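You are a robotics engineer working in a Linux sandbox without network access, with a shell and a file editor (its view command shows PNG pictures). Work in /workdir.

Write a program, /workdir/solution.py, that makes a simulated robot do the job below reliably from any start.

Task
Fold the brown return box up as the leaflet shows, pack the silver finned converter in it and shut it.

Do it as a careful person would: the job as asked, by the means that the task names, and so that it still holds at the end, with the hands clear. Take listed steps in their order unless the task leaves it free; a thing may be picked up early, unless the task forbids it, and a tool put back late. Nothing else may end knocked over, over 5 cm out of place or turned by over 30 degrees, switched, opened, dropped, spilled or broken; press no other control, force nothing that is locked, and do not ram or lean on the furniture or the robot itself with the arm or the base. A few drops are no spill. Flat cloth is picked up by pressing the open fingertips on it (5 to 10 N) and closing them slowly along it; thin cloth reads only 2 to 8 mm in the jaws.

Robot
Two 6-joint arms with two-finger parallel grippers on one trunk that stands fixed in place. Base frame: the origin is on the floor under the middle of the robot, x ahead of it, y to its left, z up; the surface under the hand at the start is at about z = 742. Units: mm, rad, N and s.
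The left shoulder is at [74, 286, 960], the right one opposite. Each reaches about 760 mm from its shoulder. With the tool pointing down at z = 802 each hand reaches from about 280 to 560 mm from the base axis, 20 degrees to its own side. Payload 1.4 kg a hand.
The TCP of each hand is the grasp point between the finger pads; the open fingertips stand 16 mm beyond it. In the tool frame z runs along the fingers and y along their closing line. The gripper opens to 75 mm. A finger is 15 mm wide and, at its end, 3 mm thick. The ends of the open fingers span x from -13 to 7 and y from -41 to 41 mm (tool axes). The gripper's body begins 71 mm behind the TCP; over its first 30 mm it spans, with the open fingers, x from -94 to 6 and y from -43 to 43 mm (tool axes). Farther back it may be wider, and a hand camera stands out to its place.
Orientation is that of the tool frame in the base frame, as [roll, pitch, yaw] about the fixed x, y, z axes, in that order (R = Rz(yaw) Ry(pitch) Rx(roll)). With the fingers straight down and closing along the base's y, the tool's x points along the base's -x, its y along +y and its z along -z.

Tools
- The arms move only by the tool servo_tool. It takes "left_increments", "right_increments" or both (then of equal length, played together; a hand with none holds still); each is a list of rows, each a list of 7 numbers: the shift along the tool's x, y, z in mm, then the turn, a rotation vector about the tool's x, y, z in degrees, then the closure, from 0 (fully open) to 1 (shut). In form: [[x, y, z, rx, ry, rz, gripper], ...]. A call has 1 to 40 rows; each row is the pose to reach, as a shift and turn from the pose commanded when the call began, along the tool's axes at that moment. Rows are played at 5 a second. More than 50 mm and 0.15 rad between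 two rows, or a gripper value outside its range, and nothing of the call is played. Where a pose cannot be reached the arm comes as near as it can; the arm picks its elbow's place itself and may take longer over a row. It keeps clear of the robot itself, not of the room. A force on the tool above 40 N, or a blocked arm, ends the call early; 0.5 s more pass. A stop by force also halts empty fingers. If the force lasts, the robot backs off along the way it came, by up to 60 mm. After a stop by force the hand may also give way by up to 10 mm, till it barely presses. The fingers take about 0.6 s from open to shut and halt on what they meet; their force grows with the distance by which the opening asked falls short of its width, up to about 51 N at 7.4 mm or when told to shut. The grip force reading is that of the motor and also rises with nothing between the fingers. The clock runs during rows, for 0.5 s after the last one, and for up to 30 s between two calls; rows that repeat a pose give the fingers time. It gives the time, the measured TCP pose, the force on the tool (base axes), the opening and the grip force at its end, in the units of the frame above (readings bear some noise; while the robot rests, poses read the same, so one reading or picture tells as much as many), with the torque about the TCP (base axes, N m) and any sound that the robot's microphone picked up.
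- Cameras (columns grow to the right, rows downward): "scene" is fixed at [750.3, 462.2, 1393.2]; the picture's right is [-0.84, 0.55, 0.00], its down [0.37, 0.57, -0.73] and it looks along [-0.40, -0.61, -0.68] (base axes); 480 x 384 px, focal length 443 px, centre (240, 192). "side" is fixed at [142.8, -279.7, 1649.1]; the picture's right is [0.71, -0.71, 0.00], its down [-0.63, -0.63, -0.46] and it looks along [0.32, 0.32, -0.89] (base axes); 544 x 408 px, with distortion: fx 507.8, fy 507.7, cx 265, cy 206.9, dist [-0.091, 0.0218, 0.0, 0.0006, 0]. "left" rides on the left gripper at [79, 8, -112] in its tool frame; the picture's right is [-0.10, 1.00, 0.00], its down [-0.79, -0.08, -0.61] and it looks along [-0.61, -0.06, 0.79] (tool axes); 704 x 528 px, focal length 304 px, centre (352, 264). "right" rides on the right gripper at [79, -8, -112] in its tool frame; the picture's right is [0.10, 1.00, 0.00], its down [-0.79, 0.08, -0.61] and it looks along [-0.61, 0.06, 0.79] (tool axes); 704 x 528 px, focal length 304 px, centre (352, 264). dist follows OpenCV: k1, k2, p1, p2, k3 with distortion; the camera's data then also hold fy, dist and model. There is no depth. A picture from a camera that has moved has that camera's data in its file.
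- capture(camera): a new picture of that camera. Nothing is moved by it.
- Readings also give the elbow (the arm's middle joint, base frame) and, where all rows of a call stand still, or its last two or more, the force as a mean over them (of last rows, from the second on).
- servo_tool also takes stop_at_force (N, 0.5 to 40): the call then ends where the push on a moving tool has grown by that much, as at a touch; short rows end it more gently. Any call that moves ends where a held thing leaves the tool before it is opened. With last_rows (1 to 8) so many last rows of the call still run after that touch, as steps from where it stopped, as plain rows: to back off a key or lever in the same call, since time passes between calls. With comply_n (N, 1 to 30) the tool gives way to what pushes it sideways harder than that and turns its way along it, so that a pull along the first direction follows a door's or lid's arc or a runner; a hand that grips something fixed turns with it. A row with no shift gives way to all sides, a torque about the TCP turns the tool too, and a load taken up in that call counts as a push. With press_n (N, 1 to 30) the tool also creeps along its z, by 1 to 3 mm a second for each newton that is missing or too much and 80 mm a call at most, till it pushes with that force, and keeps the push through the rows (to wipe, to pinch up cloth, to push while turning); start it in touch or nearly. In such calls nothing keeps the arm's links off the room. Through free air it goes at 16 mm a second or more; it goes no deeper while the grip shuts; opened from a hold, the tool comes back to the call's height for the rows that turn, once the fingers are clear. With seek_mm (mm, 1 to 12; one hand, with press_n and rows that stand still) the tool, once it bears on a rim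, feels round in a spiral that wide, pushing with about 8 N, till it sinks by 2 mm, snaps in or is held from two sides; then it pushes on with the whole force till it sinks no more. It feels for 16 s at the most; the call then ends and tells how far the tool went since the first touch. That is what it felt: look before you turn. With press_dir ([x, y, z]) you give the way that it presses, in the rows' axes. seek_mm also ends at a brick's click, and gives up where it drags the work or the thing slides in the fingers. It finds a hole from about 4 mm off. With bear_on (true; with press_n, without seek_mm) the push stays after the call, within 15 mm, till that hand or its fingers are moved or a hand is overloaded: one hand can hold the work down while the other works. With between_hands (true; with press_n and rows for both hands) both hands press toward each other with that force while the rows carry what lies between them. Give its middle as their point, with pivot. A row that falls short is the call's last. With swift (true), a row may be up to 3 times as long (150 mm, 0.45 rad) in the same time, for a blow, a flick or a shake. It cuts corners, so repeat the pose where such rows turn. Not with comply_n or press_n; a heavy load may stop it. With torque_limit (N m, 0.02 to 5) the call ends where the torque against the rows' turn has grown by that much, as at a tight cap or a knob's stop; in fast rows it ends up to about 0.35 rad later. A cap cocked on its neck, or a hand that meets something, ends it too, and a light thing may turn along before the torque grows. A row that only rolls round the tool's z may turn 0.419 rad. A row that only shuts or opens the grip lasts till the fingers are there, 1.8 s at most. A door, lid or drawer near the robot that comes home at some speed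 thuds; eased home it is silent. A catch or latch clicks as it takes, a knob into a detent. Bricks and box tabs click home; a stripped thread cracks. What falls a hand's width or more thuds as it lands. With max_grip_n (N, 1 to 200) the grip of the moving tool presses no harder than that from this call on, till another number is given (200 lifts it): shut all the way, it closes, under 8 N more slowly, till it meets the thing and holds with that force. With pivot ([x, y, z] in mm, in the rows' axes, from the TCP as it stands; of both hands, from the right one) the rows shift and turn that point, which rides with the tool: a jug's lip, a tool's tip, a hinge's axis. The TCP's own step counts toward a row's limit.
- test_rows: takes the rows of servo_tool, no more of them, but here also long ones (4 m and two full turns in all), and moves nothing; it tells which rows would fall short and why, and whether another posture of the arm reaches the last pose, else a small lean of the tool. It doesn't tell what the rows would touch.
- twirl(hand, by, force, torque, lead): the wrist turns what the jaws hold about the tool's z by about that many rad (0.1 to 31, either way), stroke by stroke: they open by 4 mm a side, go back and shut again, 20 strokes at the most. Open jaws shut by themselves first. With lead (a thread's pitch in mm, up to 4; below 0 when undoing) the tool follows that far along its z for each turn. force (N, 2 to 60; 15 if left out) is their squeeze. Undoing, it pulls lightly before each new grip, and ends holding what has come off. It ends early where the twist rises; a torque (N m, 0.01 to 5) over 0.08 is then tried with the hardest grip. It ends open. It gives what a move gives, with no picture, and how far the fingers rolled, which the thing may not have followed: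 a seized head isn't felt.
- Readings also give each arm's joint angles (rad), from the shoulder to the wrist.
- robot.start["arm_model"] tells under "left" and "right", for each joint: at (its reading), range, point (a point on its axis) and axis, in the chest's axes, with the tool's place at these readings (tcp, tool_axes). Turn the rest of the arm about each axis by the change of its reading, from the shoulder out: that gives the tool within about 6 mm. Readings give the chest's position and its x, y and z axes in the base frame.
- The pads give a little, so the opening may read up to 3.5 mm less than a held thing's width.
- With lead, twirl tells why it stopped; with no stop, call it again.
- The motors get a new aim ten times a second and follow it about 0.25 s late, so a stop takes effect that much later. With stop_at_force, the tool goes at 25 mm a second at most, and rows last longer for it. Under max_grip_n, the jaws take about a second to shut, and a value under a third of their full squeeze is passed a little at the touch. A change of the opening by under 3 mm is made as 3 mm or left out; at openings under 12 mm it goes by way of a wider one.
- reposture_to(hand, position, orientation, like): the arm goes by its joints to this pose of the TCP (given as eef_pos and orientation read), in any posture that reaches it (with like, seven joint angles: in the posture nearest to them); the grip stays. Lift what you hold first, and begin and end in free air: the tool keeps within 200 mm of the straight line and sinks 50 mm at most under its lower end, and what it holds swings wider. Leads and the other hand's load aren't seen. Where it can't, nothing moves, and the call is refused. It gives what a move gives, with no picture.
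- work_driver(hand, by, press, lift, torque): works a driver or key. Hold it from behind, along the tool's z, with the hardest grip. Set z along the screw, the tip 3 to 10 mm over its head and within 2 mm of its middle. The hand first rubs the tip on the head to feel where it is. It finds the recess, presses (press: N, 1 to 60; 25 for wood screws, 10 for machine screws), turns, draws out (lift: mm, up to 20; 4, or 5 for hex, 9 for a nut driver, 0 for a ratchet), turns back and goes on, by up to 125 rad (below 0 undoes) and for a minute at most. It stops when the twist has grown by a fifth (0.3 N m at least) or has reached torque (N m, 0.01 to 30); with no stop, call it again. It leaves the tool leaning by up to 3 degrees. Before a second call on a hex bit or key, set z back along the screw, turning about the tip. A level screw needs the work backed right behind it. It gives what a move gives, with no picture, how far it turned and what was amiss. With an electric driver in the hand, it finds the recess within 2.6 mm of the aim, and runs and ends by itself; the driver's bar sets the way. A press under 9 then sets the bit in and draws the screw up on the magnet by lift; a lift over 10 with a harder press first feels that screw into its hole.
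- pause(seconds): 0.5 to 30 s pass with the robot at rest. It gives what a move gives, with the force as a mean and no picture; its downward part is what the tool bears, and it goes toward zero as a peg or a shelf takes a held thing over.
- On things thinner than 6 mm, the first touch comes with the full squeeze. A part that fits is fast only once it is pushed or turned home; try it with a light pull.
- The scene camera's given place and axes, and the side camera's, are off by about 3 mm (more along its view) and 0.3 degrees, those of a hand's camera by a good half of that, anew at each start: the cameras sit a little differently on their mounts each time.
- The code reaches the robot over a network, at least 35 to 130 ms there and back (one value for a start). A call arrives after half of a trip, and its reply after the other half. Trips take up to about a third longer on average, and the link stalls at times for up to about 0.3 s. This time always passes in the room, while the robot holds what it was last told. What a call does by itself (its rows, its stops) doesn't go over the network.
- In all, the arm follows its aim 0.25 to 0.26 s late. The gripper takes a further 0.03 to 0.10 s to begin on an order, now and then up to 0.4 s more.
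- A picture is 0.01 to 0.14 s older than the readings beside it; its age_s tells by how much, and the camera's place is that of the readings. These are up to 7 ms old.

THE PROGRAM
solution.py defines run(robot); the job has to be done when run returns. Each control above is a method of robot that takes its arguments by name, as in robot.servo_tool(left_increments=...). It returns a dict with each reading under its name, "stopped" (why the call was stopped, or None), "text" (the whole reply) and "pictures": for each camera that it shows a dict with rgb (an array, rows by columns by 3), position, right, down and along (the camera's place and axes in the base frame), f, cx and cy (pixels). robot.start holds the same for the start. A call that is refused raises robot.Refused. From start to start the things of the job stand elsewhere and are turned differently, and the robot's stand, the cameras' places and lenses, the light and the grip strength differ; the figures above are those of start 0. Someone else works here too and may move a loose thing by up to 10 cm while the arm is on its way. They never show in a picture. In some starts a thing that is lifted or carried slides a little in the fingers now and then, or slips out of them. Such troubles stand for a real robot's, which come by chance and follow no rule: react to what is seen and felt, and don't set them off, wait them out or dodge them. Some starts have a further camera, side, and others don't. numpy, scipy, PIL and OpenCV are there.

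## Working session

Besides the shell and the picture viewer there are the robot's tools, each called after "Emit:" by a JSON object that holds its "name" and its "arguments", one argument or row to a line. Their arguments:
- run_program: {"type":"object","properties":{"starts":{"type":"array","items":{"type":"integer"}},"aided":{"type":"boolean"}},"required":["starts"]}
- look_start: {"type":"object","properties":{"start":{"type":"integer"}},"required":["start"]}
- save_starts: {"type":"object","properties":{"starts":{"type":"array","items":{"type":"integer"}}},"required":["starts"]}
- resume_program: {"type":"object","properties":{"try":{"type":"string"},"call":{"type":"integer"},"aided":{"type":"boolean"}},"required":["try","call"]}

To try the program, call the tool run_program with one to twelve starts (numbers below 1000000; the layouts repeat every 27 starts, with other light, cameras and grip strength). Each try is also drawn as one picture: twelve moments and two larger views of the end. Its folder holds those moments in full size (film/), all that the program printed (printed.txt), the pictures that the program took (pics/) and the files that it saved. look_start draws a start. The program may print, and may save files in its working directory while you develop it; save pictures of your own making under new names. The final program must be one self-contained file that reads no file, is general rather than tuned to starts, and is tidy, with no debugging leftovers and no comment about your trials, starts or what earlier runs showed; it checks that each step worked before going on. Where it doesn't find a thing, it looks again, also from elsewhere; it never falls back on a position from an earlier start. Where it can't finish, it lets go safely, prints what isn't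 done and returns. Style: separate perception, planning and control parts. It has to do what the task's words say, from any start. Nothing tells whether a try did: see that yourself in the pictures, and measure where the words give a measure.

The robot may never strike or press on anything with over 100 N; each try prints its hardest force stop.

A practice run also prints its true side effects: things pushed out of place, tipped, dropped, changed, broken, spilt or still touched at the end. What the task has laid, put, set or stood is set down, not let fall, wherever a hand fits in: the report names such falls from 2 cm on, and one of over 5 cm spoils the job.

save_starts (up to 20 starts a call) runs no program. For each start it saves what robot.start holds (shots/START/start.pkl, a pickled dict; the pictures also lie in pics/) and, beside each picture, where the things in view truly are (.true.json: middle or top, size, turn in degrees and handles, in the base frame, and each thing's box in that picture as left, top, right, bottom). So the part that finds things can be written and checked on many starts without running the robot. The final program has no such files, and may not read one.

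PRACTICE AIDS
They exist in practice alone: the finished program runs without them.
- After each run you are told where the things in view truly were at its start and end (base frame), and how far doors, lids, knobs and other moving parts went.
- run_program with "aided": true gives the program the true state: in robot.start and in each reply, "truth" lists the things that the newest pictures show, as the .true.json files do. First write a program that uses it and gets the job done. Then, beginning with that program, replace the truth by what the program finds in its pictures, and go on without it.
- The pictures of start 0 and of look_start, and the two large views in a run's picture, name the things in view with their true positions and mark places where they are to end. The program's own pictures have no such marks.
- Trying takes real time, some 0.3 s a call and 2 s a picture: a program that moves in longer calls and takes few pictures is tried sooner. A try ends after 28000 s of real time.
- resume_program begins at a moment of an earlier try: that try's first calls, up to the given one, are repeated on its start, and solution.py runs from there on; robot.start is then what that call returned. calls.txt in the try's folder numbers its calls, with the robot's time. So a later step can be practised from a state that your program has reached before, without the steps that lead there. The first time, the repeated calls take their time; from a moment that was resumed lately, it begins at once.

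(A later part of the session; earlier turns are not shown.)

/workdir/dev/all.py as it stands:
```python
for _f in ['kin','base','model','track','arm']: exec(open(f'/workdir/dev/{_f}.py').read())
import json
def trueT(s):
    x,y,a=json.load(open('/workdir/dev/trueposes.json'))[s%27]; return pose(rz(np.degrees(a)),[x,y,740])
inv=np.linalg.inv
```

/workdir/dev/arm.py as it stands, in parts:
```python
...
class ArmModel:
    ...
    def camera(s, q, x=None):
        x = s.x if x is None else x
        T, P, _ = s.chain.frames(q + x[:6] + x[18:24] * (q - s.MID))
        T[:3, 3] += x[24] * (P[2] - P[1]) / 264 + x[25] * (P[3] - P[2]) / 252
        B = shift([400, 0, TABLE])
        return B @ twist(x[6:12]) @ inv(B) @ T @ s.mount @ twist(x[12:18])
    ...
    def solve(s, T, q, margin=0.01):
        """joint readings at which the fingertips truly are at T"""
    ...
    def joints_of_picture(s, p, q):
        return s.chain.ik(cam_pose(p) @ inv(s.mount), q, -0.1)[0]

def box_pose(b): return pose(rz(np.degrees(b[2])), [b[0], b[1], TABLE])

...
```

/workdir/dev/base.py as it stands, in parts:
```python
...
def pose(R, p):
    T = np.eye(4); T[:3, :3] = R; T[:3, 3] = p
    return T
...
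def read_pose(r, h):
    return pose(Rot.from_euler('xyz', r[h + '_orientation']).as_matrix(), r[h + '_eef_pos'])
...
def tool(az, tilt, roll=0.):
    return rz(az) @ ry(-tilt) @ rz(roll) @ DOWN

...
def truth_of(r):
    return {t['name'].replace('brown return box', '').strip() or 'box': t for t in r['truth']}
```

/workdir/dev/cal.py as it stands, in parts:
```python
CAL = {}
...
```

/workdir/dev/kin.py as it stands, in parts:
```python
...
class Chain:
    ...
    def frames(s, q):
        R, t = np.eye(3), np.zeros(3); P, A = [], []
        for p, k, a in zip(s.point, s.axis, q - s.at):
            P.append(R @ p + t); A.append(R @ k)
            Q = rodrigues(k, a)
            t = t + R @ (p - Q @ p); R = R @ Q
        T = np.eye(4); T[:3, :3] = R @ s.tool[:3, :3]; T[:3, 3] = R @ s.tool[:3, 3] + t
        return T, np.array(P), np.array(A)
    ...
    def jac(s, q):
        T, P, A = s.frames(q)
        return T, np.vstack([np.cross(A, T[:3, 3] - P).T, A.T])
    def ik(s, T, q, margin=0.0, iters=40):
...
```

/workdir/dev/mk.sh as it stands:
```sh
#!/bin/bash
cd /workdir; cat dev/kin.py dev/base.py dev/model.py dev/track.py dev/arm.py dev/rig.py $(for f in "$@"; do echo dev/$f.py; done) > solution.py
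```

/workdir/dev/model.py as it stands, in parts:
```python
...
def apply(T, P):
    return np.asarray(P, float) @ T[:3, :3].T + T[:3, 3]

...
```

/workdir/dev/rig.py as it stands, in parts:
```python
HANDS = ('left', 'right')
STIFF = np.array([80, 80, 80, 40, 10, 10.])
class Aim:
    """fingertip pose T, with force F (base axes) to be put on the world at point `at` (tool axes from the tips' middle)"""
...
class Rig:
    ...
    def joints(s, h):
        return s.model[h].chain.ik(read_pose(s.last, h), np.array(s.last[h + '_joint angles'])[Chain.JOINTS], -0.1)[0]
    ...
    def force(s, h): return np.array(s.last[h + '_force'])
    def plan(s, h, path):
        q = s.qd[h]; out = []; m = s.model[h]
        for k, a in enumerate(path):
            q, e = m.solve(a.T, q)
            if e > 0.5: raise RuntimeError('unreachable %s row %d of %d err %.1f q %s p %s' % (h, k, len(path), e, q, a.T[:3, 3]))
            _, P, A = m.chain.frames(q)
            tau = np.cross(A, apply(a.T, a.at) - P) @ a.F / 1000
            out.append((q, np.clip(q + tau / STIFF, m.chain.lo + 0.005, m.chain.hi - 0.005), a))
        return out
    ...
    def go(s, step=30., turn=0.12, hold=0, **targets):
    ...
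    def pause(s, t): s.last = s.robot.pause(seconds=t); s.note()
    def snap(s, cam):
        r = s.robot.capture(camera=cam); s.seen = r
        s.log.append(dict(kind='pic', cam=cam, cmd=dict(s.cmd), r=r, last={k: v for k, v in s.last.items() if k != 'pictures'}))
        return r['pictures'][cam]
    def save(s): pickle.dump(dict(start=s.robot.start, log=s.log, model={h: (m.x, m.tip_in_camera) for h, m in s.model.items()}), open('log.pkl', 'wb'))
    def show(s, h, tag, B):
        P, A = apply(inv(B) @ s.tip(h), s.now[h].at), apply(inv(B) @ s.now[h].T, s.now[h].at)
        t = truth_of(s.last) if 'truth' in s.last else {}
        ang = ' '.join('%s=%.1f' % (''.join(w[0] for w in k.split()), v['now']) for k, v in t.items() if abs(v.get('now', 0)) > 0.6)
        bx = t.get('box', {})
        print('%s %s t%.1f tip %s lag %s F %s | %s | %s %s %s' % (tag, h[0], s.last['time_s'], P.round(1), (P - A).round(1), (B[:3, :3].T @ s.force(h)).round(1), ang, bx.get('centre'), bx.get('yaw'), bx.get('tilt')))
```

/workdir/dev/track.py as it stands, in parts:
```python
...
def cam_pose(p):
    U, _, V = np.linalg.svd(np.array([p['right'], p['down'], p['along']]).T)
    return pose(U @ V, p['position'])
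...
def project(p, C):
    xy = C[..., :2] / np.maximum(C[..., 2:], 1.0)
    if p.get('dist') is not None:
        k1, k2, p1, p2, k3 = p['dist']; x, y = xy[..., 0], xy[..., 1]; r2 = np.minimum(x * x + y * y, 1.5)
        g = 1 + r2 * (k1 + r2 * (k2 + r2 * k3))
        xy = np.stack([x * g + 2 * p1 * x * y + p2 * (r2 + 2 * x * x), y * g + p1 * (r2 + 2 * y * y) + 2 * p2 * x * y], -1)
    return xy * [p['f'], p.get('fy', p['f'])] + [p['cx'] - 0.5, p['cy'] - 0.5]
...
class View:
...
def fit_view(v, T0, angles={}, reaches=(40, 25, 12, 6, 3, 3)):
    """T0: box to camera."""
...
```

```bash
cd /workdir; cat > /tmp/k.py <<'E'
exec(open('dev/all.py').read())
rows=[]
for f in ['runs/007_start1','runs/008_start1','runs/009_start1','runs/010_start1']:
    L=pickle.load(open(f+'/log.pkl','rb')); st=L['start']
    ch={h:Chain(st,h) for h in ('left','right')}
    for e in L['log']:
        if e['kind']!='move': continue
        r=e['r']
        for h in ch:
            q=ch[h].ik(read_pose(r,h),np.array(r[h+'_joint angles'])[Chain.JOINTS],-0.1)[0]
            qc=ch[h].ik(e['cmd'][h],q,-0.1)[0]
            T,J=ch[h].jac(q); J=J.copy(); J[:3]/=1000
            tau=J.T@np.r_[r[h+'_force'],r[h+'_ft_torque']]
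            rows.append(np.r_[q-qc,tau,int(f[5:8]),h=='left'])
A=np.array(rows)
for j in range(6):
    k,c=np.polyfit(A[:,j],A[:,6+j],1); res=A[:,6+j]-k*A[:,j]-c
    print('  j',j,'K %.1f c %.2f res %.3f'%(k,c,res.std()),'lag deg range',np.degrees([A[:,j].min(),A[:,j].max()]))
B=A[(A[:,12]==9)&(A[:,13]==1)]
print(np.c_[np.degrees(B[:,:6]),B[:,6:12]])
B=A[(A[:,12]==9)&(A[:,13]==0)]
print(np.c_[np.degrees(B[:,:6]),B[:,6:12]][:8])
# flex from pictures
for f in ['runs/008_start1','runs/009_start1']:
    L=pickle.load(open(f+'/log.pkl','rb')); st=L['start']; B=trueT(1)
    exec(open('dev/cal.py').read()); B=box_pose(CAL[1]['box'])
    for e in L['log']:
        if e['kind']!='pic': continue
        h=e['cam']; m=ArmModel(st,h); m.x,m.tip_in_camera=L['model'][h]
        p=e['r']['pictures'][h]; r=e['last']
        q=m.joints_of_picture(p,np.array(r[h+'_joint angles'])[Chain.JOINTS]); qc=m.chain.ik(e['cmd'][h],q,-0.1)[0]
        T,fit=fit_view(View(p),inv(m.camera(q))@B,{},(20,12,6,3,3))
        tip=B@inv(T)@m.tip_in_camera
        qt,_=m.solve(tip,q)
        print(f,h,len(fit['idx']),'cmd-read',np.degrees(qc-q),'read-true',np.degrees(q-qt),'tip',(inv(B)@tip)[:3,3],(inv(B)@m.tip(q))[:3,3],r[h+'_opening'])
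E
python3 /tmp/k.py
```

```text
  j 0 K 65.9 c 0.05 res 0.284 lag deg range [-1.98  0.4 ]
  j 1 K 78.3 c 0.07 res 0.585 lag deg range [-4.88  1.27]
  j 2 K 63.7 c -0.02 res 0.527 lag deg range [-2.9   0.86]
  j 3 K 13.9 c 0.09 res 0.362 lag deg range [-0.77  3.15]
  j 4 K 10.0 c 0.04 res 0.108 lag deg range [-0.73  6.54]
  j 5 K 9.2 c -0.01 res 0.046 lag deg range [-1.84  0.49]
[[-0.11 -0.55 -0.02  0.08  0.26 -0.05  0.11 -0.21 -0.1   0.07 -0.07  0.05]
 [-0.51 -0.62 -0.03  0.26  0.08 -0.48 -0.31 -0.29 -0.1   0.05  0.13 -0.07]
 [-0.5  -0.59 -0.06  0.27  0.08 -0.59 -0.17 -0.11 -0.01  0.06  0.05 -0.03]
 [-0.5  -0.6  -0.03  0.25  0.08 -0.58 -0.28 -0.25 -0.19  0.    0.14 -0.06]
 [-0.26 -0.48 -0.24  0.3   0.09 -0.28  0.23 -0.27 -0.29 -0.1  -0.15  0.05]
 [-0.21 -0.89  0.23  0.21 -0.1  -0.18 -0.22 -0.28  0.34  0.4   0.13 -0.09]
 [-0.18 -0.28 -0.31  1.06  0.83 -0.19  0.05 -0.16  0.42  0.47  0.04 -0.06]
 [-0.68 -0.07  0.04  1.51  3.17 -0.85 -0.95  0.24  0.79  0.49  0.55 -0.18]
 [-1.24  0.06  0.55  1.85  5.77 -1.48 -2.01 -0.18 -0.18 -0.06  1.11 -0.28]
 [-1.24  0.49  0.72  1.74  5.98 -1.55 -1.58  0.83  1.08  0.44  1.01 -0.3 ]
 [-1.25  0.5   0.71  1.99  6.09 -1.59 -1.97  0.79  0.61  0.14  1.25 -0.29]
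 [-1.23  0.67  0.8   1.98  6.19 -1.61 -1.71  1.37  2.55  1.36  1.15 -0.4 ]
 [-1.21  0.67  0.76  2.31  6.27 -1.62 -1.91  0.73  0.59  0.15  1.19 -0.28]
 [-1.21  0.88  0.86  2.25  6.38 -1.66 -1.73  0.81  0.79  0.19  1.12 -0.22]
 [-1.22  1.1   0.68  2.57  6.44 -1.81 -1.96  0.96  1.13  0.41  1.28 -0.3 ]
 [-1.21  1.27  0.73  2.6   6.54 -1.84 -1.58  0.73  0.78  0.24  1.05 -0.29]]
[[-0.14  0.02 -0.66  0.8   0.18  0.49 -0.14 -0.02  0.45  0.45  0.08  0.01]
 [-0.16 -0.65  0.02  0.04  0.19  0.05 -0.15 -0.67 -0.51 -0.15  0.07 -0.01]
 [-0.17 -0.51  0.03  0.25  0.11 -0.1   0.05 -0.29 -0.12  0.01 -0.05  0.04]
 [-0.18 -4.88 -2.21 -0.58  0.27 -0.13 -0.14 -6.4  -2.47  0.42  0.   -0.  ]
 [-0.18 -4.88 -2.21 -0.58  0.27 -0.13 -0.02 -6.47 -2.17  0.73 -0.04  0.04]
 [-0.18 -4.88 -2.21 -0.58  0.27 -0.13 -0.07 -6.27 -2.31  0.51 -0.01  0.03]
 [-0.18 -4.88 -2.21 -0.58  0.27 -0.13 -0.09 -5.99 -2.    0.66 -0.02 -0.01]
 [-0.18 -4.88 -2.21 -0.58  0.27 -0.13 -0.48 -6.11 -1.94  0.8   0.12 -0.05]]
runs/008_start1 right 243 cmd-read [ 0.16  0.36  0.59 -0.6  -0.04 -0.18] read-true [ 0.1  -0.03  0.07 -0.04 -0.08  0.01] tip [  3.66 -50.56   8.17] [  2.92 -49.71   8.13] 52.1
runs/008_start1 right 245 cmd-read [-0.14  4.45  1.91  0.91 -0.17 -0.17] read-true [ 0.1   0.09  0.21 -0.04 -0.1   0.02] tip [  3.55 -50.61   7.29] [  1.6  -50.48   5.64] 52.1
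runs/008_start1 left 179 cmd-read [ 0.23  0.34 -0.22 -0.53 -0.84  0.4 ] read-true [ 0.32  0.07 -0.16  0.12  0.16  0.14] tip [-3.93 81.95 27.79] [-4.39 80.6  27.59] 59.9
runs/008_start1 left 178 cmd-read [ 0.13 -0.23 -0.35  0.4   0.45  0.36] read-true [ 0.29  0.1  -0.2   0.13  0.18  0.03] tip [-5.2  76.59 43.04] [-5.45 75.42 42.75] 59.9
runs/009_start1 left 191 cmd-read [ 0.18  0.99 -0.24 -0.27  0.04  0.19] read-true [ 0.27  0.14 -0.23  0.11 -0.03 -0.  ] tip [ -2.62 103.9    5.12] [ -2.83 102.26   5.05] 59.9
runs/009_start1 left 178 cmd-read [ 1.2   0.06 -0.58 -1.92 -5.87  1.5 ] read-true [ 0.31  0.11 -0.32  0.24 -0.41  0.04] tip [-3.52 89.07  5.74] [-4.26 86.04  6.49] 60.5
runs/009_start1 left 177 cmd-read [ 1.15 -1.13 -0.76 -2.69 -6.6   1.79] read-true [ 0.63 -0.19 -0.35  0.41  0.12  0.46] tip [-3.31 88.89  9.25] [-3.93 85.23 11.39] 60.5
```

```bash
cd /workdir; python3 - <<'E'
s=open('dev/rig.py').read()
s=s.replace("STIFF = np.array([80, 80, 80, 40, 10, 10.])","STIFF = np.array([80, 80, 80, 10, 10, 10.]); DRAG = np.array([.5, .8, .6, .1, .07, .06])")
s=s.replace("    def plan(s","""    def push(s, h):
        q = s.joints(h); _, P, A = s.model[h].chain.frames(q)
        J = np.cross(A, apply(s.tip(h), s.now[h].at) - P) / 1000
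        return np.linalg.lstsq(J / DRAG[:, None], STIFF * (s.qc[h] - q) / DRAG, rcond=None)[0]
    def plan(s""")
s=s.replace("(B[:3, :3].T @ s.force(h)).round(1)","(B[:3, :3].T @ s.push(h)).round(1)")
s=s.replace("""print('%s %s t%.1f tip %s lag %s F %s | %s | %s %s %s' % (tag, h[0], s.last['time_s'], P.round(1), (P - A).round(1), (B[:3, :3].T @ s.push(h)).round(1), ang, bx.get('centre'), bx.get('yaw'), bx.get('tilt')))""",
"""f = lambda v: ' '.join('%.1f' % x for x in v)
        print('%s %s %s F %s |%s| %s' % (tag, h[0], f(P), f(B[:3, :3].T @ s.push(h)), ang, '%d %d %d %d' % (*bx['centre'][:2], bx['yaw'] + 90, bx['tilt']) if bx else ''))""")
open('dev/rig.py','w').write(s)
E
cat > dev/e4.py <<'E'
def run(robot):
    g = Rig(robot); c = CAL[1]; B = box_pose(c['box'])
    for h in HANDS: g.model[h].x, g.model[h].tip_in_camera = map(np.array, c[h])
    def at(p, az, tilt, roll, F=(0, 0, 0), y=0., grip=None):
        R = tool(az, tilt, roll); o = np.array([0, y, 0.])
        return Aim(B @ pose(R, np.array(p, float) - R @ o), B[:3, :3] @ F, o, grip)
    R = lambda z, f=0: at((0, -62, z), 50, 30, 0, (0, 0, -f), grip=0.4)
    L = lambda v, z, F=(0, 0, 0): at((0, v, z), -90, tilt, 90, F, y=15., grip=0.6)
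    tilt = 4
    g.go(left=L(150, 90), right=R(90))
    g.go(left=L(130, 15), right=R(12), hold=3)
    g.go(right=R(7), step=5, hold=1)
    g.go(right=R(5, 14), step=5, hold=1); g.show('right', '', B)
    g.go(left=L(127, 1, (0, 0, -3)), step=5, hold=1); g.show('left', 'down', B)
    g.go(left=[L(120, 0, (0, -2, -3)), L(118, 0, (0, -5, -3)), L(117, 0, (0, -8, -3))], step=3, hold=1); g.show('left', 'push', B)
    for z, f in ((0, 0), (2, 1), (4, 1), (6, 1), (9, 1), (12, 1)):
        g.go(left=L(117, z, (0, -8, f)), step=3, hold=1); g.show('left', 'z%d' % z, B)
    g.snap('left')
    g.go(left=L(135, 12), step=4, hold=3); g.show('left', 'off', B)
    g.pause(3); g.show('left', 'wait', B)
    g.save()
E
dev/mk.sh cal e4; python3 /tmp/fake2.py 1 2>&1 | tail -1
```

```text
wait l -0.0 135.0 12.0 F 0.0 -0.0 -0.0 || 
```

Emit:
{"name": "run_program", "arguments": {
  "starts": [1],
  "aided": true
}}

```text
start 1: the program ran to its end; ended at 22 s after 15 calls; force stops 0; side effects: pk box is still touched; pk box right side is still touched; picture: runs/011_start1/film.png
truly, at the start (base frame, mm): brown return box middle [386.0, 92.0, 741.0], turned -77.0 degrees; silver finned converter middle [328.0, -132.0, 752.0], turned 17.0 degrees; brown return box inside top [387.0, 93.0, 743.0], turned -77.0 degrees; brown return box left side middle [364.0, 191.0, 741.0], turned to 0.0 degrees (shut 90.0, open 0.0); brown return box left front ear middle [296.0, 175.0, 741.0], turned to -0.0 degrees (shut 90.0, open 0.0); brown return box right front ear middle [340.0, -21.0, 741.0], turned to -0.0 degrees (shut 90.0, open 0.0); brown return box left back ear middle [430.0, 205.0, 741.0], turned to 0.0 degrees (shut 90.0, open 0.0); brown return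 box front wall middle [319.0, 77.0, 741.0], turned to -0.0 degrees (shut 90.0, open 0.0); brown return box wall top middle [297.0, 73.0, 741.0], turned to -0.0 degrees (shut 90.0, open 0.0); brown return box back wall middle [452.0, 107.0, 741.0], turned to 0.0 degrees (shut 90.0, open 0.0); brown return box inner wall middle [276.0, 68.0, 741.0], turned to 0.0 degrees (shut 90.0, open 0.0); brown return box right side middle [408.0, -6.0, 741.0], turned to 0.0 degrees (shut 90.0, open 0.0); brown return box left lid wing middle [497.0, 209.0, 741.0], turned to 0.0 degrees (shut 90.0, open 0.0); brown return box lid middle [514.0, 121.0, 741.0], turned to 0.0 degrees (shut 90.0, open 0.0); burnt fan middle [279.0, -280.0, 754.0], turned -96.0 degrees; tray middle [410.0, -260.0, 754.0], turned -90.0 degrees
truly, at the end (base frame, mm): brown return box middle [386.0, 92.0, 741.0], turned -78.0 degrees; silver finned converter middle [328.0, -132.0, 752.0], turned 17.0 degrees; brown return box inside top [388.0, 92.0, 743.0], turned -78.0 degrees; brown return box left side middle [364.0, 190.0, 741.0], turned to -0.0 degrees (shut 90.0, open 0.0); brown return box right side middle [408.0, -6.0, 741.0], turned to 0.0 degrees (shut 90.0, open 0.0); brown return box right front ear middle [340.0, -21.0, 742.0], turned to 0.0 degrees (shut 90.0, open 0.0); brown return box left front ear middle [297.0, 175.0, 742.0], turned to 0.0 degrees (shut 90.0, open 0.0); brown return box left back ear middle [430.0, 204.0, 742.0], turned to 0.1 degrees (shut 90.0, open 0.0); brown return box right back ear middle [474.0, 8.0, 741.0], turned to 0.0 degrees (shut 90.0, open 0.0); brown return box front wall middle [319.0, 77.0, 742.0], turned to 0.0 degrees (shut 90.0, open 0.0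); brown return box back wall middle [453.0, 107.0, 741.0], turned to 0.1 degrees (shut 90.0, open 0.0); brown return box wall top middle [298.0, 72.0, 742.0], turned to -0.0 degrees (shut 90.0, open 0.0); brown return box inner wall middle [276.0, 68.0, 742.0], turned to -0.0 degrees (shut 90.0, open 0.0); brown return box right lid wing middle [536.0, 33.0, 742.0], turned to 0.0 degrees (shut 90.0, open 0.0); brown return box left lid wing middle [497.0, 209.0, 742.0], turned to -0.0 degrees (shut 90.0, open 0.0); brown return box lid middle [514.0, 120.0, 742.0], turned to -0.0 degrees (shut 90.0, open 0.0)
truly, parts that move: brown return box left side turns from 90 (shut) to 0 (open) degrees: 0 at the start, 0 to 12.6 on the way, -0 at the end; brown return box left front ear turns from 90 (shut) to 0 (open) degrees: -0 at the start, -0 to -0 on the way, 0 at the end; brown return box right front ear turns from 90 (shut) to 0 (open) degrees: -0 at the start, -0 to -0 on the way, 0 at the end; brown return box left back ear turns from 90 (shut) to 0 (open) degrees: 0 at the start, 0 to 0.1 on the way, 0.1 at the end; brown return box front wall turns from 90 (shut) to 0 (open) degrees: -0 at the start, -0 to -0 on the way, 0 at the end; brown return box wall top turns from 90 (shut) to 0 (open) degrees: -0 at the start, -0 to -0 on the way, -0 at the end; brown return box back wall turns from 90 (shut) to 0 (open) degrees: 0 at the start, 0 to 0.1 on the way, 0.1 at the end; brown return box inner wall turns from 90 (shut) to 0 (open) degrees: 0 at the start, 0 to 0 on the way, -0 at the end
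 r -1.6 -63.1 4.4 F 0.5 0.4 -14.7 || 386 92 13 0
down l 2.6 128.4 0.2 F -0.3 -0.3 -2.9 || 386 92 13 0
push l 2.0 114.2 0.1 F -0.0 -7.1 -2.0 || 386 92 13 0
z0 l 1.9 114.1 0.8 F -0.1 -7.3 0.5 |ls=0.8| 386 92 13 0
z2 l 2.2 114.1 1.2 F -0.1 -7.3 2.1 |ls=1.8| 386 92 13 0
z4 l 2.1 113.9 2.4 F -0.1 -7.2 2.3 |ls=3.4| 386 92 13 0
z6 l 2.3 113.8 3.9 F -0.1 -7.2 2.4 |ls=5.8| 386 92 12 0
z9 l 2.1 113.5 6.4 F -0.0 -7.2 2.5 |ls=9.5| 386 92 12 0
z12 l 2.4 113.2 8.6 F -0.1 -7.1 2.8 |ls=12.6| 386 92 12 0
off l 0.1 133.0 11.5 F 0.1 0.2 -0.2 || 386 92 12 0
wait l -0.0 133.1 11.4 F 0.1 0.3 -0.4 || 386 92 12 0
```

```bash
cd /workdir; python3 - <<'E'
s=open('dev/e4.py').read()
a=s.index("    for z, f in"); b=s.index("    g.save()")
s=s[:a]+'''    g.go(left=[L(117, z, (0, -8, f)) for z, f in ((0, 0), (2, 1), (6, 1), (12, 1))], step=3); g.show('left', 'z12', B)
    for a, N, dz in ((25, 6, 0), (35, 5, -2), (45, 4, -4), (60, 2, -6)):
        c, s = np.cos(np.radians(a)), np.sin(np.radians(a))
        g.go(left=L(81.5 + 37 * c, 38 * s + dz, (0, -N, 0)), step=3); g.show('left', 'a%d' % a, B)
    g.snap('left')
    g.go(left=L(128, 15), step=5, hold=1); g.show('left', 'off', B)
    L = lambda v, z, F=(0, 0, 0): at((0, v, z), -90, 15, 90, F, y=0., grip=1)
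    g.go(left=[L(140, 5)], step=8, hold=1); g.show('left', 'off', B)
    for v, z in ((85, 22), (76, 22), (68, 22), (60, 20)):
        g.go(left=[L(112, 5), L(98, 15), L(v, z)] if v == 85 else L(v, z), step=5, hold=1); g.show('left', 'v%d' % v, B)
        g.go(left=L(v + 25, z - 8), step=8, hold=2); g.show('left', 'off', B)
    g.go(left=L(130, 10), step=8); g.show('left', 'off', B)
    g.pause(5); g.show('left', 'wait', B)
    g.snap('left')
'''+s[b:]
open('dev/e4.py','w').write(s)
E
dev/mk.sh cal e4; python3 /tmp/fake2.py 1 2>&1 | tail -1
```

```text
wait l -0.0 130.0 10.0 F -0.0 0.0 0.0 || 
```

Emit:
{"name": "run_program", "arguments": {
  "starts": [1],
  "aided": true
}}

```text
start 1: the program ran to its end; ended at 44 s after 25 calls; force stops 0; side effects: pk box is still touched; pk box right side is still touched; picture: runs/012_start1/film.png
truly, at the start (base frame, mm): brown return box middle [386.0, 92.0, 741.0], turned -77.0 degrees; silver finned converter middle [328.0, -132.0, 752.0], turned 17.0 degrees; brown return box inside top [387.0, 93.0, 743.0], turned -77.0 degrees; brown return box left side middle [364.0, 191.0, 741.0], turned to 0.0 degrees (shut 90.0, open 0.0); brown return box left front ear middle [296.0, 175.0, 741.0], turned to -0.0 degrees (shut 90.0, open 0.0); brown return box right front ear middle [340.0, -21.0, 741.0], turned to -0.0 degrees (shut 90.0, open 0.0); brown return box left back ear middle [430.0, 205.0, 741.0], turned to 0.0 degrees (shut 90.0, open 0.0); brown return box front wall middle [319.0, 77.0, 741.0], turned to -0.0 degrees (shut 90.0, open 0.0); brown return box wall top middle [297.0, 73.0, 741.0], turned to -0.0 degrees (shut 90.0, open 0.0); brown return box back wall middle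 [452.0, 107.0, 741.0], turned to 0.0 degrees (shut 90.0, open 0.0); brown return box inner wall middle [276.0, 68.0, 741.0], turned to 0.0 degrees (shut 90.0, open 0.0); brown return box right side middle [408.0, -6.0, 741.0], turned to 0.0 degrees (shut 90.0, open 0.0); brown return box left lid wing middle [497.0, 209.0, 741.0], turned to 0.0 degrees (shut 90.0, open 0.0); brown return box lid middle [514.0, 121.0, 741.0], turned to 0.0 degrees (shut 90.0, open 0.0); burnt fan middle [279.0, -280.0, 754.0], turned -96.0 degrees; tray middle [410.0, -260.0, 754.0], turned -90.0 degrees
truly, at the end (base frame, mm): brown return box middle [386.0, 92.0, 741.0], turned -78.0 degrees; silver finned converter middle [328.0, -132.0, 752.0], turned 17.0 degrees; brown return box inside top [388.0, 92.0, 743.0], turned -78.0 degrees; brown return box right side middle [408.0, -6.0, 741.0], turned to 0.1 degrees (shut 90.0, open 0.0); brown return box left side middle [364.0, 190.0, 742.0], turned to 0.0 degrees (shut 90.0, open 0.0); brown return box right front ear middle [340.0, -21.0, 742.0], turned to 0.0 degrees (shut 90.0, open 0.0); brown return box left front ear middle [297.0, 175.0, 742.0], turned to 0.0 degrees (shut 90.0, open 0.0); brown return box right back ear middle [474.0, 9.0, 742.0], turned to 0.1 degrees (shut 90.0, open 0.0); brown return box left back ear middle [430.0, 205.0, 742.0], turned to 0.0 degrees (shut 90.0, open 0.0); brown return box front wall middle [319.0, 77.0, 742.0], turned to 0.0 degrees (shut 90.0, open 0.0); brown return box back wall middle [453.0, 107.0, 741.0], turned to 0.1 degrees (shut 90.0, open 0.0); brown return box wall top middle [297.0, 73.0, 742.0], turned to -0.0 degrees (shut 90.0, open 0.0); brown return box inner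 wall middle [276.0, 68.0, 742.0], turned to -0.0 degrees (shut 90.0, open 0.0); brown return box right lid wing middle [536.0, 33.0, 742.0], turned to 0.0 degrees (shut 90.0, open 0.0); brown return box left lid wing middle [497.0, 209.0, 742.0], turned to -0.0 degrees (shut 90.0, open 0.0); brown return box lid middle [514.0, 120.0, 742.0], turned to -0.0 degrees (shut 90.0, open 0.0)
truly, parts that move: brown return box left side turns from 90 (shut) to 0 (open) degrees: 0 at the start, 0 to 12.7 on the way, 0 at the end; brown return box left front ear turns from 90 (shut) to 0 (open) degrees: -0 at the start, -0 to -0 on the way, 0 at the end; brown return box right front ear turns from 90 (shut) to 0 (open) degrees: -0 at the start, -0 to -0 on the way, 0 at the end; brown return box left back ear turns from 90 (shut) to 0 (open) degrees: 0 at the start, 0 to 0 on the way, 0 at the end; brown return box front wall turns from 90 (shut) to 0 (open) degrees: -0 at the start, -0 to -0 on the way, 0 at the end; brown return box wall top turns from 90 (shut) to 0 (open) degrees: -0 at the start, -0 to -0 on the way, -0 at the end; brown return box back wall turns from 90 (shut) to 0 (open) degrees: 0 at the start, 0 to 0.1 on the way, 0.1 at the end; brown return box inner wall turns from 90 (shut) to 0 (open) degrees: 0 at the start, 0 to 0 on the way, -0 at the end
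 r -2.2 -63.6 4.1 F 0.5 0.4 -14.7 || 386 92 13 0
down l 2.2 127.6 0.3 F -0.2 -0.1 -2.8 || 386 92 13 0
push l 1.9 114.1 0.1 F -0.0 -7.1 -1.9 || 386 92 13 0
z12 l 2.1 113.4 9.1 F -0.2 -7.1 3.4 |ls=12.7| 386 92 13 0
a25 l 9.3 87.5 18.3 F 0.0 -1.3 -0.1 || 386 92 12 0
a35 l 9.1 85.2 23.0 F 0.0 0.1 0.1 || 386 92 12 0
a45 l 5.4 86.6 24.4 F 0.3 0.2 0.7 || 386 92 12 0
a60 l 3.2 89.6 27.2 F 0.1 0.4 1.0 || 386 92 12 0
off l 0.6 126.2 15.7 F 0.1 0.3 -0.8 || 386 92 12 0
off l -0.0 139.5 4.9 F 0.0 -0.2 0.4 || 386 92 12 0
v85 l -1.3 86.2 19.1 F 0.2 0.1 0.4 || 386 92 12 0
off l -0.3 108.5 13.0 F 0.2 0.1 0.3 || 386 92 12 0
v76 l -0.5 75.1 22.6 F 0.1 0.3 -0.1 || 386 92 12 0
off l -1.6 99.1 14.0 F 0.3 0.2 0.4 || 386 92 12 0
v68 l -0.5 68.3 22.4 F 0.1 0.1 -0.6 || 386 92 12 0
off l -1.2 92.3 13.8 F 0.2 0.0 -0.3 || 386 92 12 0
v60 l 0.4 59.8 21.4 F 0.1 -0.2 -1.7 || 386 92 12 0
off l -1.3 83.4 11.3 F 0.3 0.2 0.2 || 386 92 12 0
off l -0.2 129.5 8.8 F 0.1 0.0 1.0 || 386 92 12 0
wait l -0.3 129.6 8.8 F 0.1 0.0 1.0 || 386 92 12 0
```

```bash
cd /workdir; cat > dev/e4.py <<'E'
def run(robot):
    g = Rig(robot); c = CAL[1]; B = box_pose(c['box'])
    for h in HANDS: g.model[h].x, g.model[h].tip_in_camera = map(np.array, c[h])
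    def at(p, az, tilt, roll, F=(0, 0, 0), y=0., grip=None):
        R = tool(az, tilt, roll); o = np.array([0, y, 0.])
        return Aim(B @ pose(R, np.array(p, float) - R @ o), B[:3, :3] @ F, o, grip)
    R = lambda z, f=0, n=0: at((0, -40, z), 50, 30, 0, (0, n, -f), grip=0.4)
    L = lambda v, z, F=(0, 0, 0): at((0, v, z), -90, tilt, 90, F, y=0., grip=1) if 0 else at((0, v, z), -90, tilt, 90, F, y=15., grip=0.6)
    tilt = 4
    g.go(left=L(150, 90), right=R(90))
    g.go(left=L(130, 15), right=R(12), hold=3)
    g.go(right=R(7), step=5, hold=1)
    g.go(right=R(3, 24), step=5, hold=1); g.show('right', '', B)
    g.go(left=L(127, 1, (0, 0, -3)), step=5, hold=1); g.show('left', 'down', B)
    g.go(left=[L(120, 0, (0, -2, -3)), L(117, 0, (0, -6, -3)), L(114, 0, (0, -10, -4)), L(111, 0, (0, -14, -4))], right=R(3, 24, 3), step=3, hold=1); g.show('left', 'push', B)
    for a in (0, 4, 8, 12, 16, 20, 24, 28, 32, 36, 40):
        c, s = np.cos(np.radians(a)), np.sin(np.radians(a)); ft = min(0.19 * a, 3.5)
        g.go(left=L(81.5 + 29.5 * c, 36 * s, (0, -14 * c - ft * s, -14 * s + ft * c + 1.5)), step=3, hold=1); g.show('left', 'a%d' % a, B)
        if a > 5 and truth_of(g.last)['left side']['now'] < a / 3: break
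    g.snap('left')
    g.go(left=L(135, 20), step=3, hold=3); g.show('left', 'off', B)
    g.save()
E
dev/mk.sh cal e4; python3 /tmp/fake2.py 1 2>&1 | tail -1
```

```text
KeyError: 'truth'
```

Emit:
{"name": "run_program", "arguments": {
  "starts": [1],
  "aided": true
}}

```text
start 1: the program ran to its end; ended at 25 s after 19 calls; force stops 0; side effects: pk box is still touched; picture: runs/013_start1/film.png
truly, at the start (base frame, mm): brown return box middle [386.0, 92.0, 741.0], turned -77.0 degrees; silver finned converter middle [328.0, -132.0, 752.0], turned 17.0 degrees; brown return box inside top [387.0, 93.0, 743.0], turned -77.0 degrees; brown return box left side middle [364.0, 191.0, 741.0], turned to 0.0 degrees (shut 90.0, open 0.0); brown return box left front ear middle [296.0, 175.0, 741.0], turned to -0.0 degrees (shut 90.0, open 0.0); brown return box right front ear middle [340.0, -21.0, 741.0], turned to -0.0 degrees (shut 90.0, open 0.0); brown return box left back ear middle [430.0, 205.0, 741.0], turned to 0.0 degrees (shut 90.0, open 0.0); brown return box front wall middle [319.0, 77.0, 741.0], turned to -0.0 degrees (shut 90.0, open 0.0); brown return box wall top middle [297.0, 73.0, 741.0], turned to -0.0 degrees (shut 90.0, open 0.0); brown return box back wall middle [452.0, 107.0, 741.0], turned to 0.0 degrees (shut 90.0, open 0.0); brown return box inner wall middle [276.0, 68.0, 741.0], turned to 0.0 degrees (shut 90.0, open 0.0); brown return box right side middle [408.0, -6.0, 741.0], turned to 0.0 degrees (shut 90.0, open 0.0); brown return box left lid wing middle [497.0, 209.0, 741.0], turned to 0.0 degrees (shut 90.0, open 0.0); brown return box lid middle [514.0, 121.0, 741.0], turned to 0.0 degrees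 (shut 90.0, open 0.0); burnt fan middle [279.0, -280.0, 754.0], turned -96.0 degrees; tray middle [410.0, -260.0, 754.0], turned -90.0 degrees
truly, at the end (base frame, mm): brown return box middle [386.0, 91.0, 741.0], turned -78.0 degrees; silver finned converter middle [328.0, -132.0, 752.0], turned 17.0 degrees; brown return box inside top [388.0, 92.0, 743.0], turned -78.0 degrees; brown return box left side middle [364.0, 189.0, 743.0], turned to 5.5 degrees (shut 90.0, open 0.0); brown return box right side middle [408.0, -7.0, 741.0], turned to 0.1 degrees (shut 90.0, open 0.0); brown return box left front ear middle [297.0, 174.0, 743.0], turned to 0.0 degrees (shut 90.0, open 0.0); brown return box left back ear middle [430.0, 204.0, 743.0], turned to 0.1 degrees (shut 90.0, open 0.0); brown return box front wall middle [319.0, 76.0, 742.0], turned to 0.0 degrees (shut 90.0, open 0.0); brown return box right front ear middle [340.0, -22.0, 742.0], turned to 0.0 degrees (shut 90.0, open 0.0); brown return box back wall middle [453.0, 106.0, 741.0], turned to 0.1 degrees (shut 90.0, open 0.0); brown return box right back ear middle [474.0, 8.0, 741.0], turned to 0.1 degrees (shut 90.0, open 0.0); brown return box wall top middle [298.0, 72.0, 742.0], turned to -0.0 degrees (shut 90.0, open 0.0); brown return box inner wall middle [276.0, 67.0, 742.0], turned to -0.0 degrees (shut 90.0, open 0.0); brown return box left lid wing middle [497.0, 208.0, 742.0], turned to -0.0 degrees (shut 90.0, open 0.0); brown return box lid middle [514.0, 119.0, 742.0], turned to -0.0 degrees (shut 90.0, open 0.0); brown return box right lid wing middle [536.0, 32.0, 742.0], turned to -0.0 degrees (shut 90.0, open 0.0)
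truly, parts that move: brown return box left side turns from 90 (shut) to 0 (open) degrees: 0 at the start, 0 to 21.7 on the way, 5.5 at the end; brown return box left front ear turns from 90 (shut) to 0 (open) degrees: -0 at the start, -0 to -0 on the way, 0 at the end; brown return box right front ear turns from 90 (shut) to 0 (open) degrees: -0 at the start, -0 to -0 on the way, 0 at the end; brown return box left back ear turns from 90 (shut) to 0 (open) degrees: 0 at the start, 0 to 0.1 on the way, 0.1 at the end; brown return box front wall turns from 90 (shut) to 0 (open) degrees: -0 at the start, -0 to -0 on the way, 0 at the end; brown return box wall top turns from 90 (shut) to 0 (open) degrees: -0 at the start, -0 to -0 on the way, -0 at the end; brown return box back wall turns from 90 (shut) to 0 (open) degrees: 0 at the start, 0 to 0.1 on the way, 0.1 at the end; brown return box inner wall turns from 90 (shut) to 0 (open) degrees: 0 at the start, 0 to 0 on the way, -0 at the end
 r -6.5 -43.7 0.5 F 0.5 0.3 -24.7 || 386 92 13 0
down l 2.1 127.4 0.2 F -0.2 -0.1 -2.8 || 386 92 13 0
push l 1.8 112.0 0.1 F 0.2 -13.4 -3.8 || 386 92 13 0
a0 l 2.0 111.5 1.9 F 0.1 -13.7 0.2 |ls=2.1| 386 92 13 0
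a4 l 2.1 111.6 2.5 F 0.1 -13.6 0.9 |ls=3.2| 386 92 13 0
a8 l 1.9 111.2 3.5 F -0.0 -13.8 2.0 |ls=4.7| 386 92 13 0
a12 l 2.1 110.9 5.6 F -0.0 -14.0 1.5 |ls=8.0| 386 92 13 0
a16 l 2.0 110.7 7.2 F -0.0 -14.3 1.3 |ls=10.3| 386 92 12 0
a20 l 1.9 110.2 9.4 F -0.1 -14.3 1.2 |ls=13.6| 386 92 12 0
a24 l 1.9 110.3 9.4 F -0.0 -14.1 1.7 |ls=13.7| 386 91 12 0
a28 l 1.9 110.2 9.3 F -0.1 -13.9 2.2 |ls=13.6| 386 91 12 0
a32 l 2.1 109.5 11.5 F -0.2 -13.7 1.6 |ls=17.1| 386 91 12 0
a36 l 2.1 108.9 14.1 F -0.2 -13.6 -0.4 |ls=21.2| 386 91 12 0
a40 l 2.0 108.6 14.5 F -0.3 -13.2 0.2 |ls=21.7| 386 91 12 0
off l -0.5 132.4 18.6 F 0.1 0.3 0.9 |ls=5.5| 386 91 12 0
```

```bash
cd /workdir
python3 - <<'E'
import json,glob
for s in range(27):
    T={}
    for f in glob.glob(f'shots/{s}/pics/*.true.json')+glob.glob(f'shots/{s+27}/pics/*.true.json'):
        d=json.load(open(f)); d=d if isinstance(d,list) else d.get('things',d)
        for t in d:
            if 'centre' in t and 'moves' not in t: T[t['name']]=t
    b=T.pop('brown return box',None)
    print(s,'box',b and (b['centre'][:2],b['yaw']+90),'; '.join('%s %d,%d/%d'%(k.split()[-1] if 'lead' not in k else k.split()[0],*t['centre'][:2],t['yaw']) for k,t in T.items() if abs(t['centre'][1]-60)<480))
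E
```

```text
0 box ([394.0, -33.0], -3.0) converter 377,-201/-158; fan 279,-330/-96; tray 410,-310/-90
1 box ([386.0, 92.0], 13.0) converter 328,-132/17; fan 279,-280/-96; tray 410,-260/-90
2 box ([390.0, 116.0], 14.0) converter 457,-97/22; fan 329,-230/-96; tray 460,-210/-90; filter 329,-335/-87; charger 454,-385/-90
3 box ([421.0, 76.0], -10.0) converter 432,-94/-166; charger 404,-385/-90; filter 279,-335/-87; fan 279,-230/-96; tray 410,-210/-90Traceback (most recent call last):
  File "<stdin>", line 9, in <module>
  File "<stdin>", line 9, in <genexpr>
KeyError: 'yaw'
```

```bash
cd /workdir; python3 - <<'E'
import json,glob
for s in range(4,27):
    T={}
    for f in glob.glob(f'shots/{s}/pics/*.true.json')+glob.glob(f'shots/{s+27}/pics/*.true.json'):
        d=json.load(open(f)); d=d if isinstance(d,list) else d.get('things',d)
        for t in d:
            if 'centre' in t and 'moves' not in t: T[t['name']]=t
    b=T.pop('brown return box',None)
    print(s,'box',b and '%d,%d/%d'%(*b['centre'][:2],b['yaw']+90),'; '.join('%s %d,%d/%d'%(k.split()[-1] if 'lead' not in k else k.split()[0],*t['centre'][:2],t.get('yaw',0)) for k,t in T.items() if abs(t['centre'][1]-60)<480 and k.split()[-1] in('converter','tray','lead','fan')))
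E
cat > /tmp/ortho.py <<'E'
exec(open('dev/all.py').read())
import sys
ims=[]
for s in map(int,sys.argv[1:]):
    st=pickle.load(open(f'shots/{s}/start.pkl','rb'))
    X,Y=np.meshgrid(np.arange(720,80,-2.),np.arange(480,-400,-2.),indexing='ij')
    P=np.stack([X,Y,np.full_like(X,740)],-1)
    p=st['pictures'].get('side') or st['pictures']['scene']
    xy=project(p,apply(inv(cam_pose(p)),P)).astype('f4')
    im=cv2.remap(p['rgb'][...,::-1],xy[...,0],xy[...,1],cv2.INTER_LINEAR)
    for x in range(100,701,100): cv2.line(im,(0,(720-x)//2),(8,(720-x)//2),(0,255,255)); cv2.putText(im,str(x),(10,(720-x)//2+4),0,.35,(0,255,255))
    for y in range(-300,401,100): cv2.line(im,((480-y)//2,312),((480-y)//2,320),(0,255,255)); cv2.putText(im,str(y),((480-y)//2-10,308),0,.35,(0,255,255))
    cv2.putText(im,str(s),(200,15),0,.6,(0,0,255),2); ims.append(im)
cv2.imwrite('v/a.png',np.vstack([np.hstack(ims[i:i+3]) for i in range(0,len(ims),3)]))
E
python3 /tmp/ortho.py 0 1 4 6 12 13 20 21 22 24 25 26
```

```text
4 box 384,168/23 converter 461,-16/141; black 344,473/0; fan 229,-179/-96
5 box 381,97/9 converter 534,-86/-122
6 box 496,118/-31 converter 385,-67/74; fan 379,-180/-96; tray 509,-160/-90
7 box 313,53/6 converter 287,-128/45; fan 279,-280/-96; tray 410,-260/-90
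8 box 362,137/10 converter 468,-89/-176; black 344,423/0; tray 360,-210/-90; fan 229,-230/-96
9 box 384,87/-2 converter 593,-94/-14; fan 329,-230/-96; tray 460,-210/-90
10 box 323,94/-9 converter 451,-68/-3; fan 229,-229/-96
11 box 426,81/-2 converter 500,-125/75; fan 279,-279/-96; black 395,373/0
12 box 310,163/26 converter 240,-25/63; fan 229,-180/-96; tray 360,-160/-90
13 box 301,135/-14 converter 372,-82/122
14 box 395,137/28 converter 234,-39/-4; fan 229,-179/-96; tray 360,-160/-90
15 box 405,109/-7 converter 401,-100/20; fan 329,-230/-96; tray 460,-210/-90
16 box 394,75/25 converter 452,-90/-139
17 box 380,137/29 converter 357,-46/24; fan 229,-180/-96; tray 360,-160/-90
18 box 364,99/-19 converter 499,-83/5
19 box 327,123/6 converter 343,-81/-8; tray 360,-210/-90; fan 229,-230/-96
20 box 334,124/-38 converter 241,-81/21; black 345,423/0; fan 229,-230/-96; tray 360,-210/-90
21 box 267,137/-3 converter 333,-30/165; fan 229,-180/-96; tray 360,-160/-90
22 box 327,199/-4 converter 462,-30/-116; black 345,473/0; fan 229,-180/-96
23 box 329,137/3 converter 463,-36/143
24 box 335,163/30 converter 403,-53/-163
25 box 390,11/-12 converter 369,-142/-13; fan 329,-280/-96; tray 460,-260/-90
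26 box 396,202/-31 converter 383,12/-143
```

View /workdir/v/a.png

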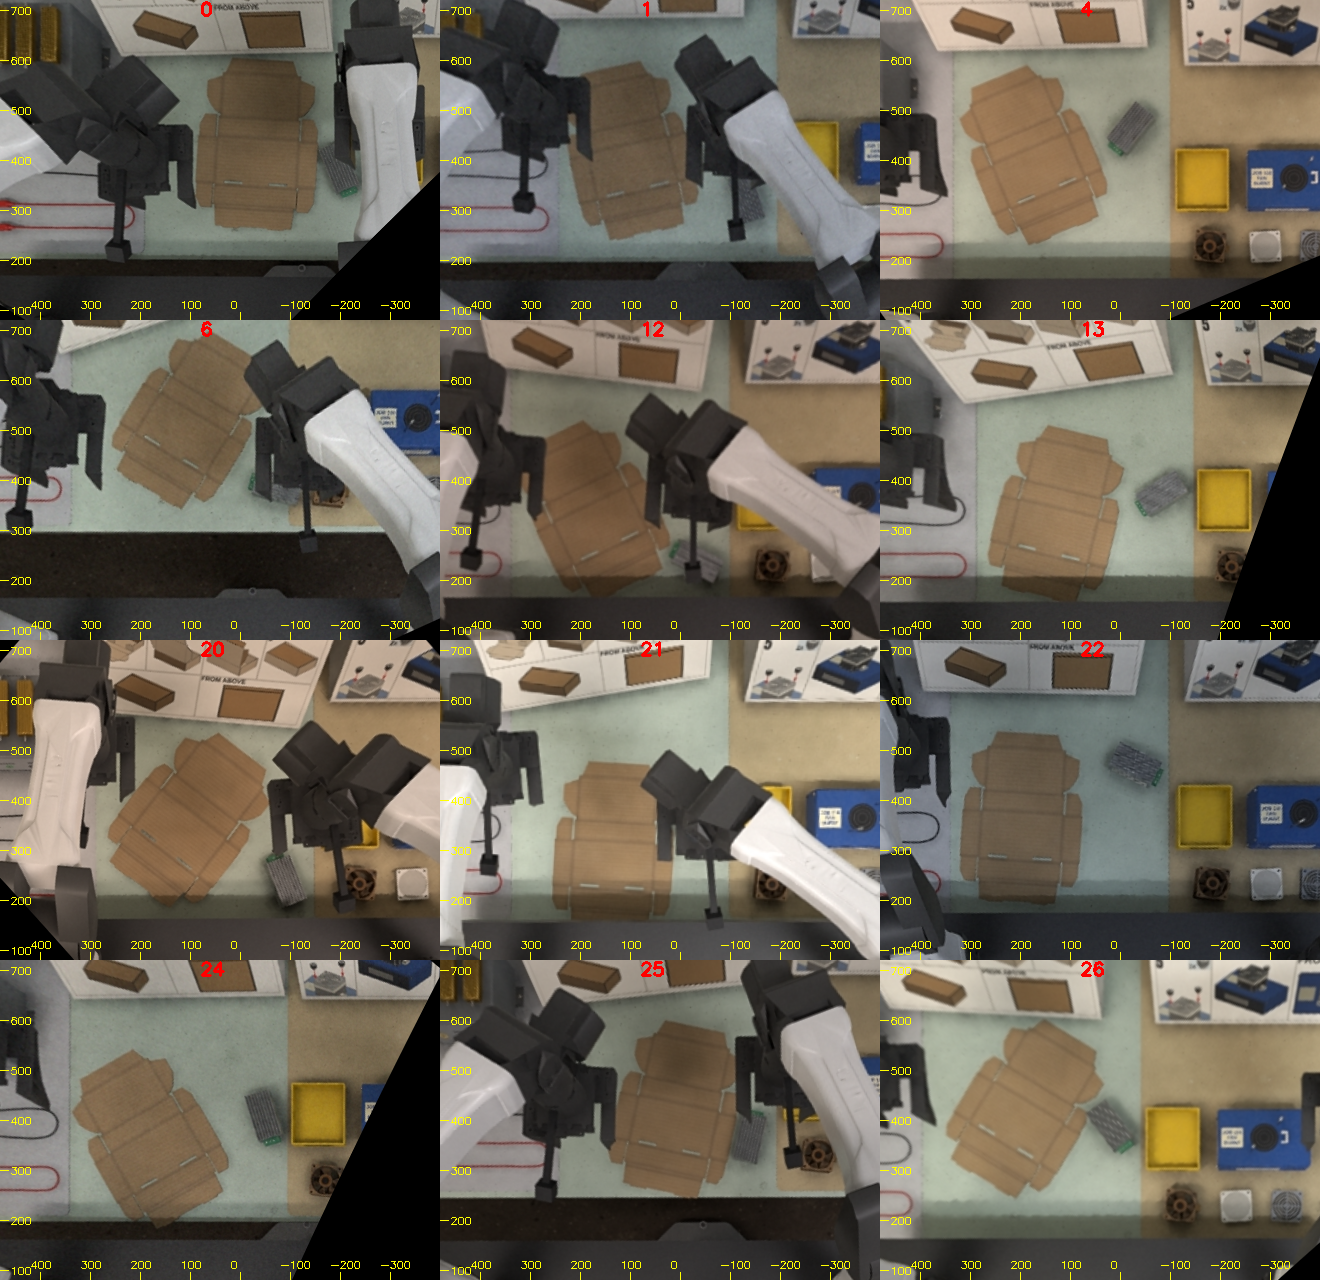

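```bash
cd /workdir; ls runs/004_start0/pics | tr '\n' ' '; cat dev/e1.py dev/mont.py; ls runs/013_start1/film
```

```text
000_left.json 000_left.png 000_right.json 000_right.png 000_scene.json 000_scene.png 000_side.json 000_side.png 003_left.json 003_left.png 006_left.json 006_left.png 008_left.json 008_left.png 010_left.json 010_left.png 012_left.json 012_left.png 015_left.json 015_left.png 017_left.json 017_left.png 019_left.json 019_left.png 022_left.json 022_left.png 025_left.json 025_left.png 027_left.json 027_left.png 030_left.json 030_left.png 032_left.json 032_left.png 036_left.json 036_left.png 038_left.json 038_left.png 040_left.json 040_left.png 043_left.json 043_left.png def run(robot):
    b = Bot(robot)
    b.go(left=pose(DOWN, [330, 200, 950]), right=pose(DOWN, [330, -330, 950]))
    for R, p in [(tool(-35, -10), [350, 20, 830]), (tool(-35, 5), [400, -20, 800]), (tool(-35, 30), [520, -40, 800]), (tool(-25, 45), [560, -40, 880]), (tool(-25, 45), [560, 40, 880]), (tool(-25, 55), [560, -100, 900]),(tool(-25, 30), [400, 20, 850]), (tool(0, 0), [330, 20, 790]), (tool(0, 0), [400, 60, 780])]:
        b.go(left=pose(R, p)); b.show('left'); b.snap('left')
    b.go(left=pose(tool(0, 0), [330, 200, 900]))
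    for g in (0.33, 0.66, 1.0, 0.0):
        b.go(left=b.cmd['left'], grips={'left': g}); b.show('left'); b.snap('left')
    # look at the right gripper with the left camera
    b.go(right=pose(tool(0, 0), [330, -100, 850]))
    b.go(left=pose(tool(-90, 45), [330, 60, 900])); b.snap('left')
    b.go(right=pose(tool(0, 0, 45), [330, -100, 850])); b.snap('left')
    b.go(right=pose(tool(0, 0, 90), [330, -100, 850])); b.snap('left')
    b.go(right=pose(tool(0, 0, 90), [330, -100, 850]), grips={'right': 1.0}); b.snap('left')
    b.save()
import sys,cv2,numpy as np,glob
# usage: mont.py out cols scale files...
out,cols,sc=sys.argv[1],int(sys.argv[2]),float(sys.argv[3])
ims=[]
for f in sys.argv[4:]:
    im=cv2.imread(f); im=cv2.resize(im,None,fx=sc,fy=sc,interpolation=cv2.INTER_AREA if sc<1 else cv2.INTER_CUBIC)
    cv2.putText(im,f.split('/')[-1][:-4],(4,16),0,0.55,(0,255,255),1,cv2.LINE_AA); ims.append(im)
H=max(i.shape[0] for i in ims);W=max(i.shape[1] for i in ims)
ims=[cv2.copyMakeBorder(i,0,H-i.shape[0],0,W-i.shape[1],0) for i in ims]
while len(ims)%cols: ims.append(np.zeros_like(ims[0]))
cv2.imwrite(out,np.vstack([np.hstack(ims[i:i+cols]) for i in range(0,len(ims),cols)]))
00_0s.png
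01_0s.png
02_6s.png
03_6s.png
04_11s.png
05_11s.png
06_17s.png
07_17s.png
08_25s.png
09_25s.png
10_25s.png
11_25s.png
```

```bash
cd /workdir; python3 dev/mont.py v/a.png 2 0.9 runs/004_start0/pics/{036,038,040,043}_left.png
```

```text
(no output)
```

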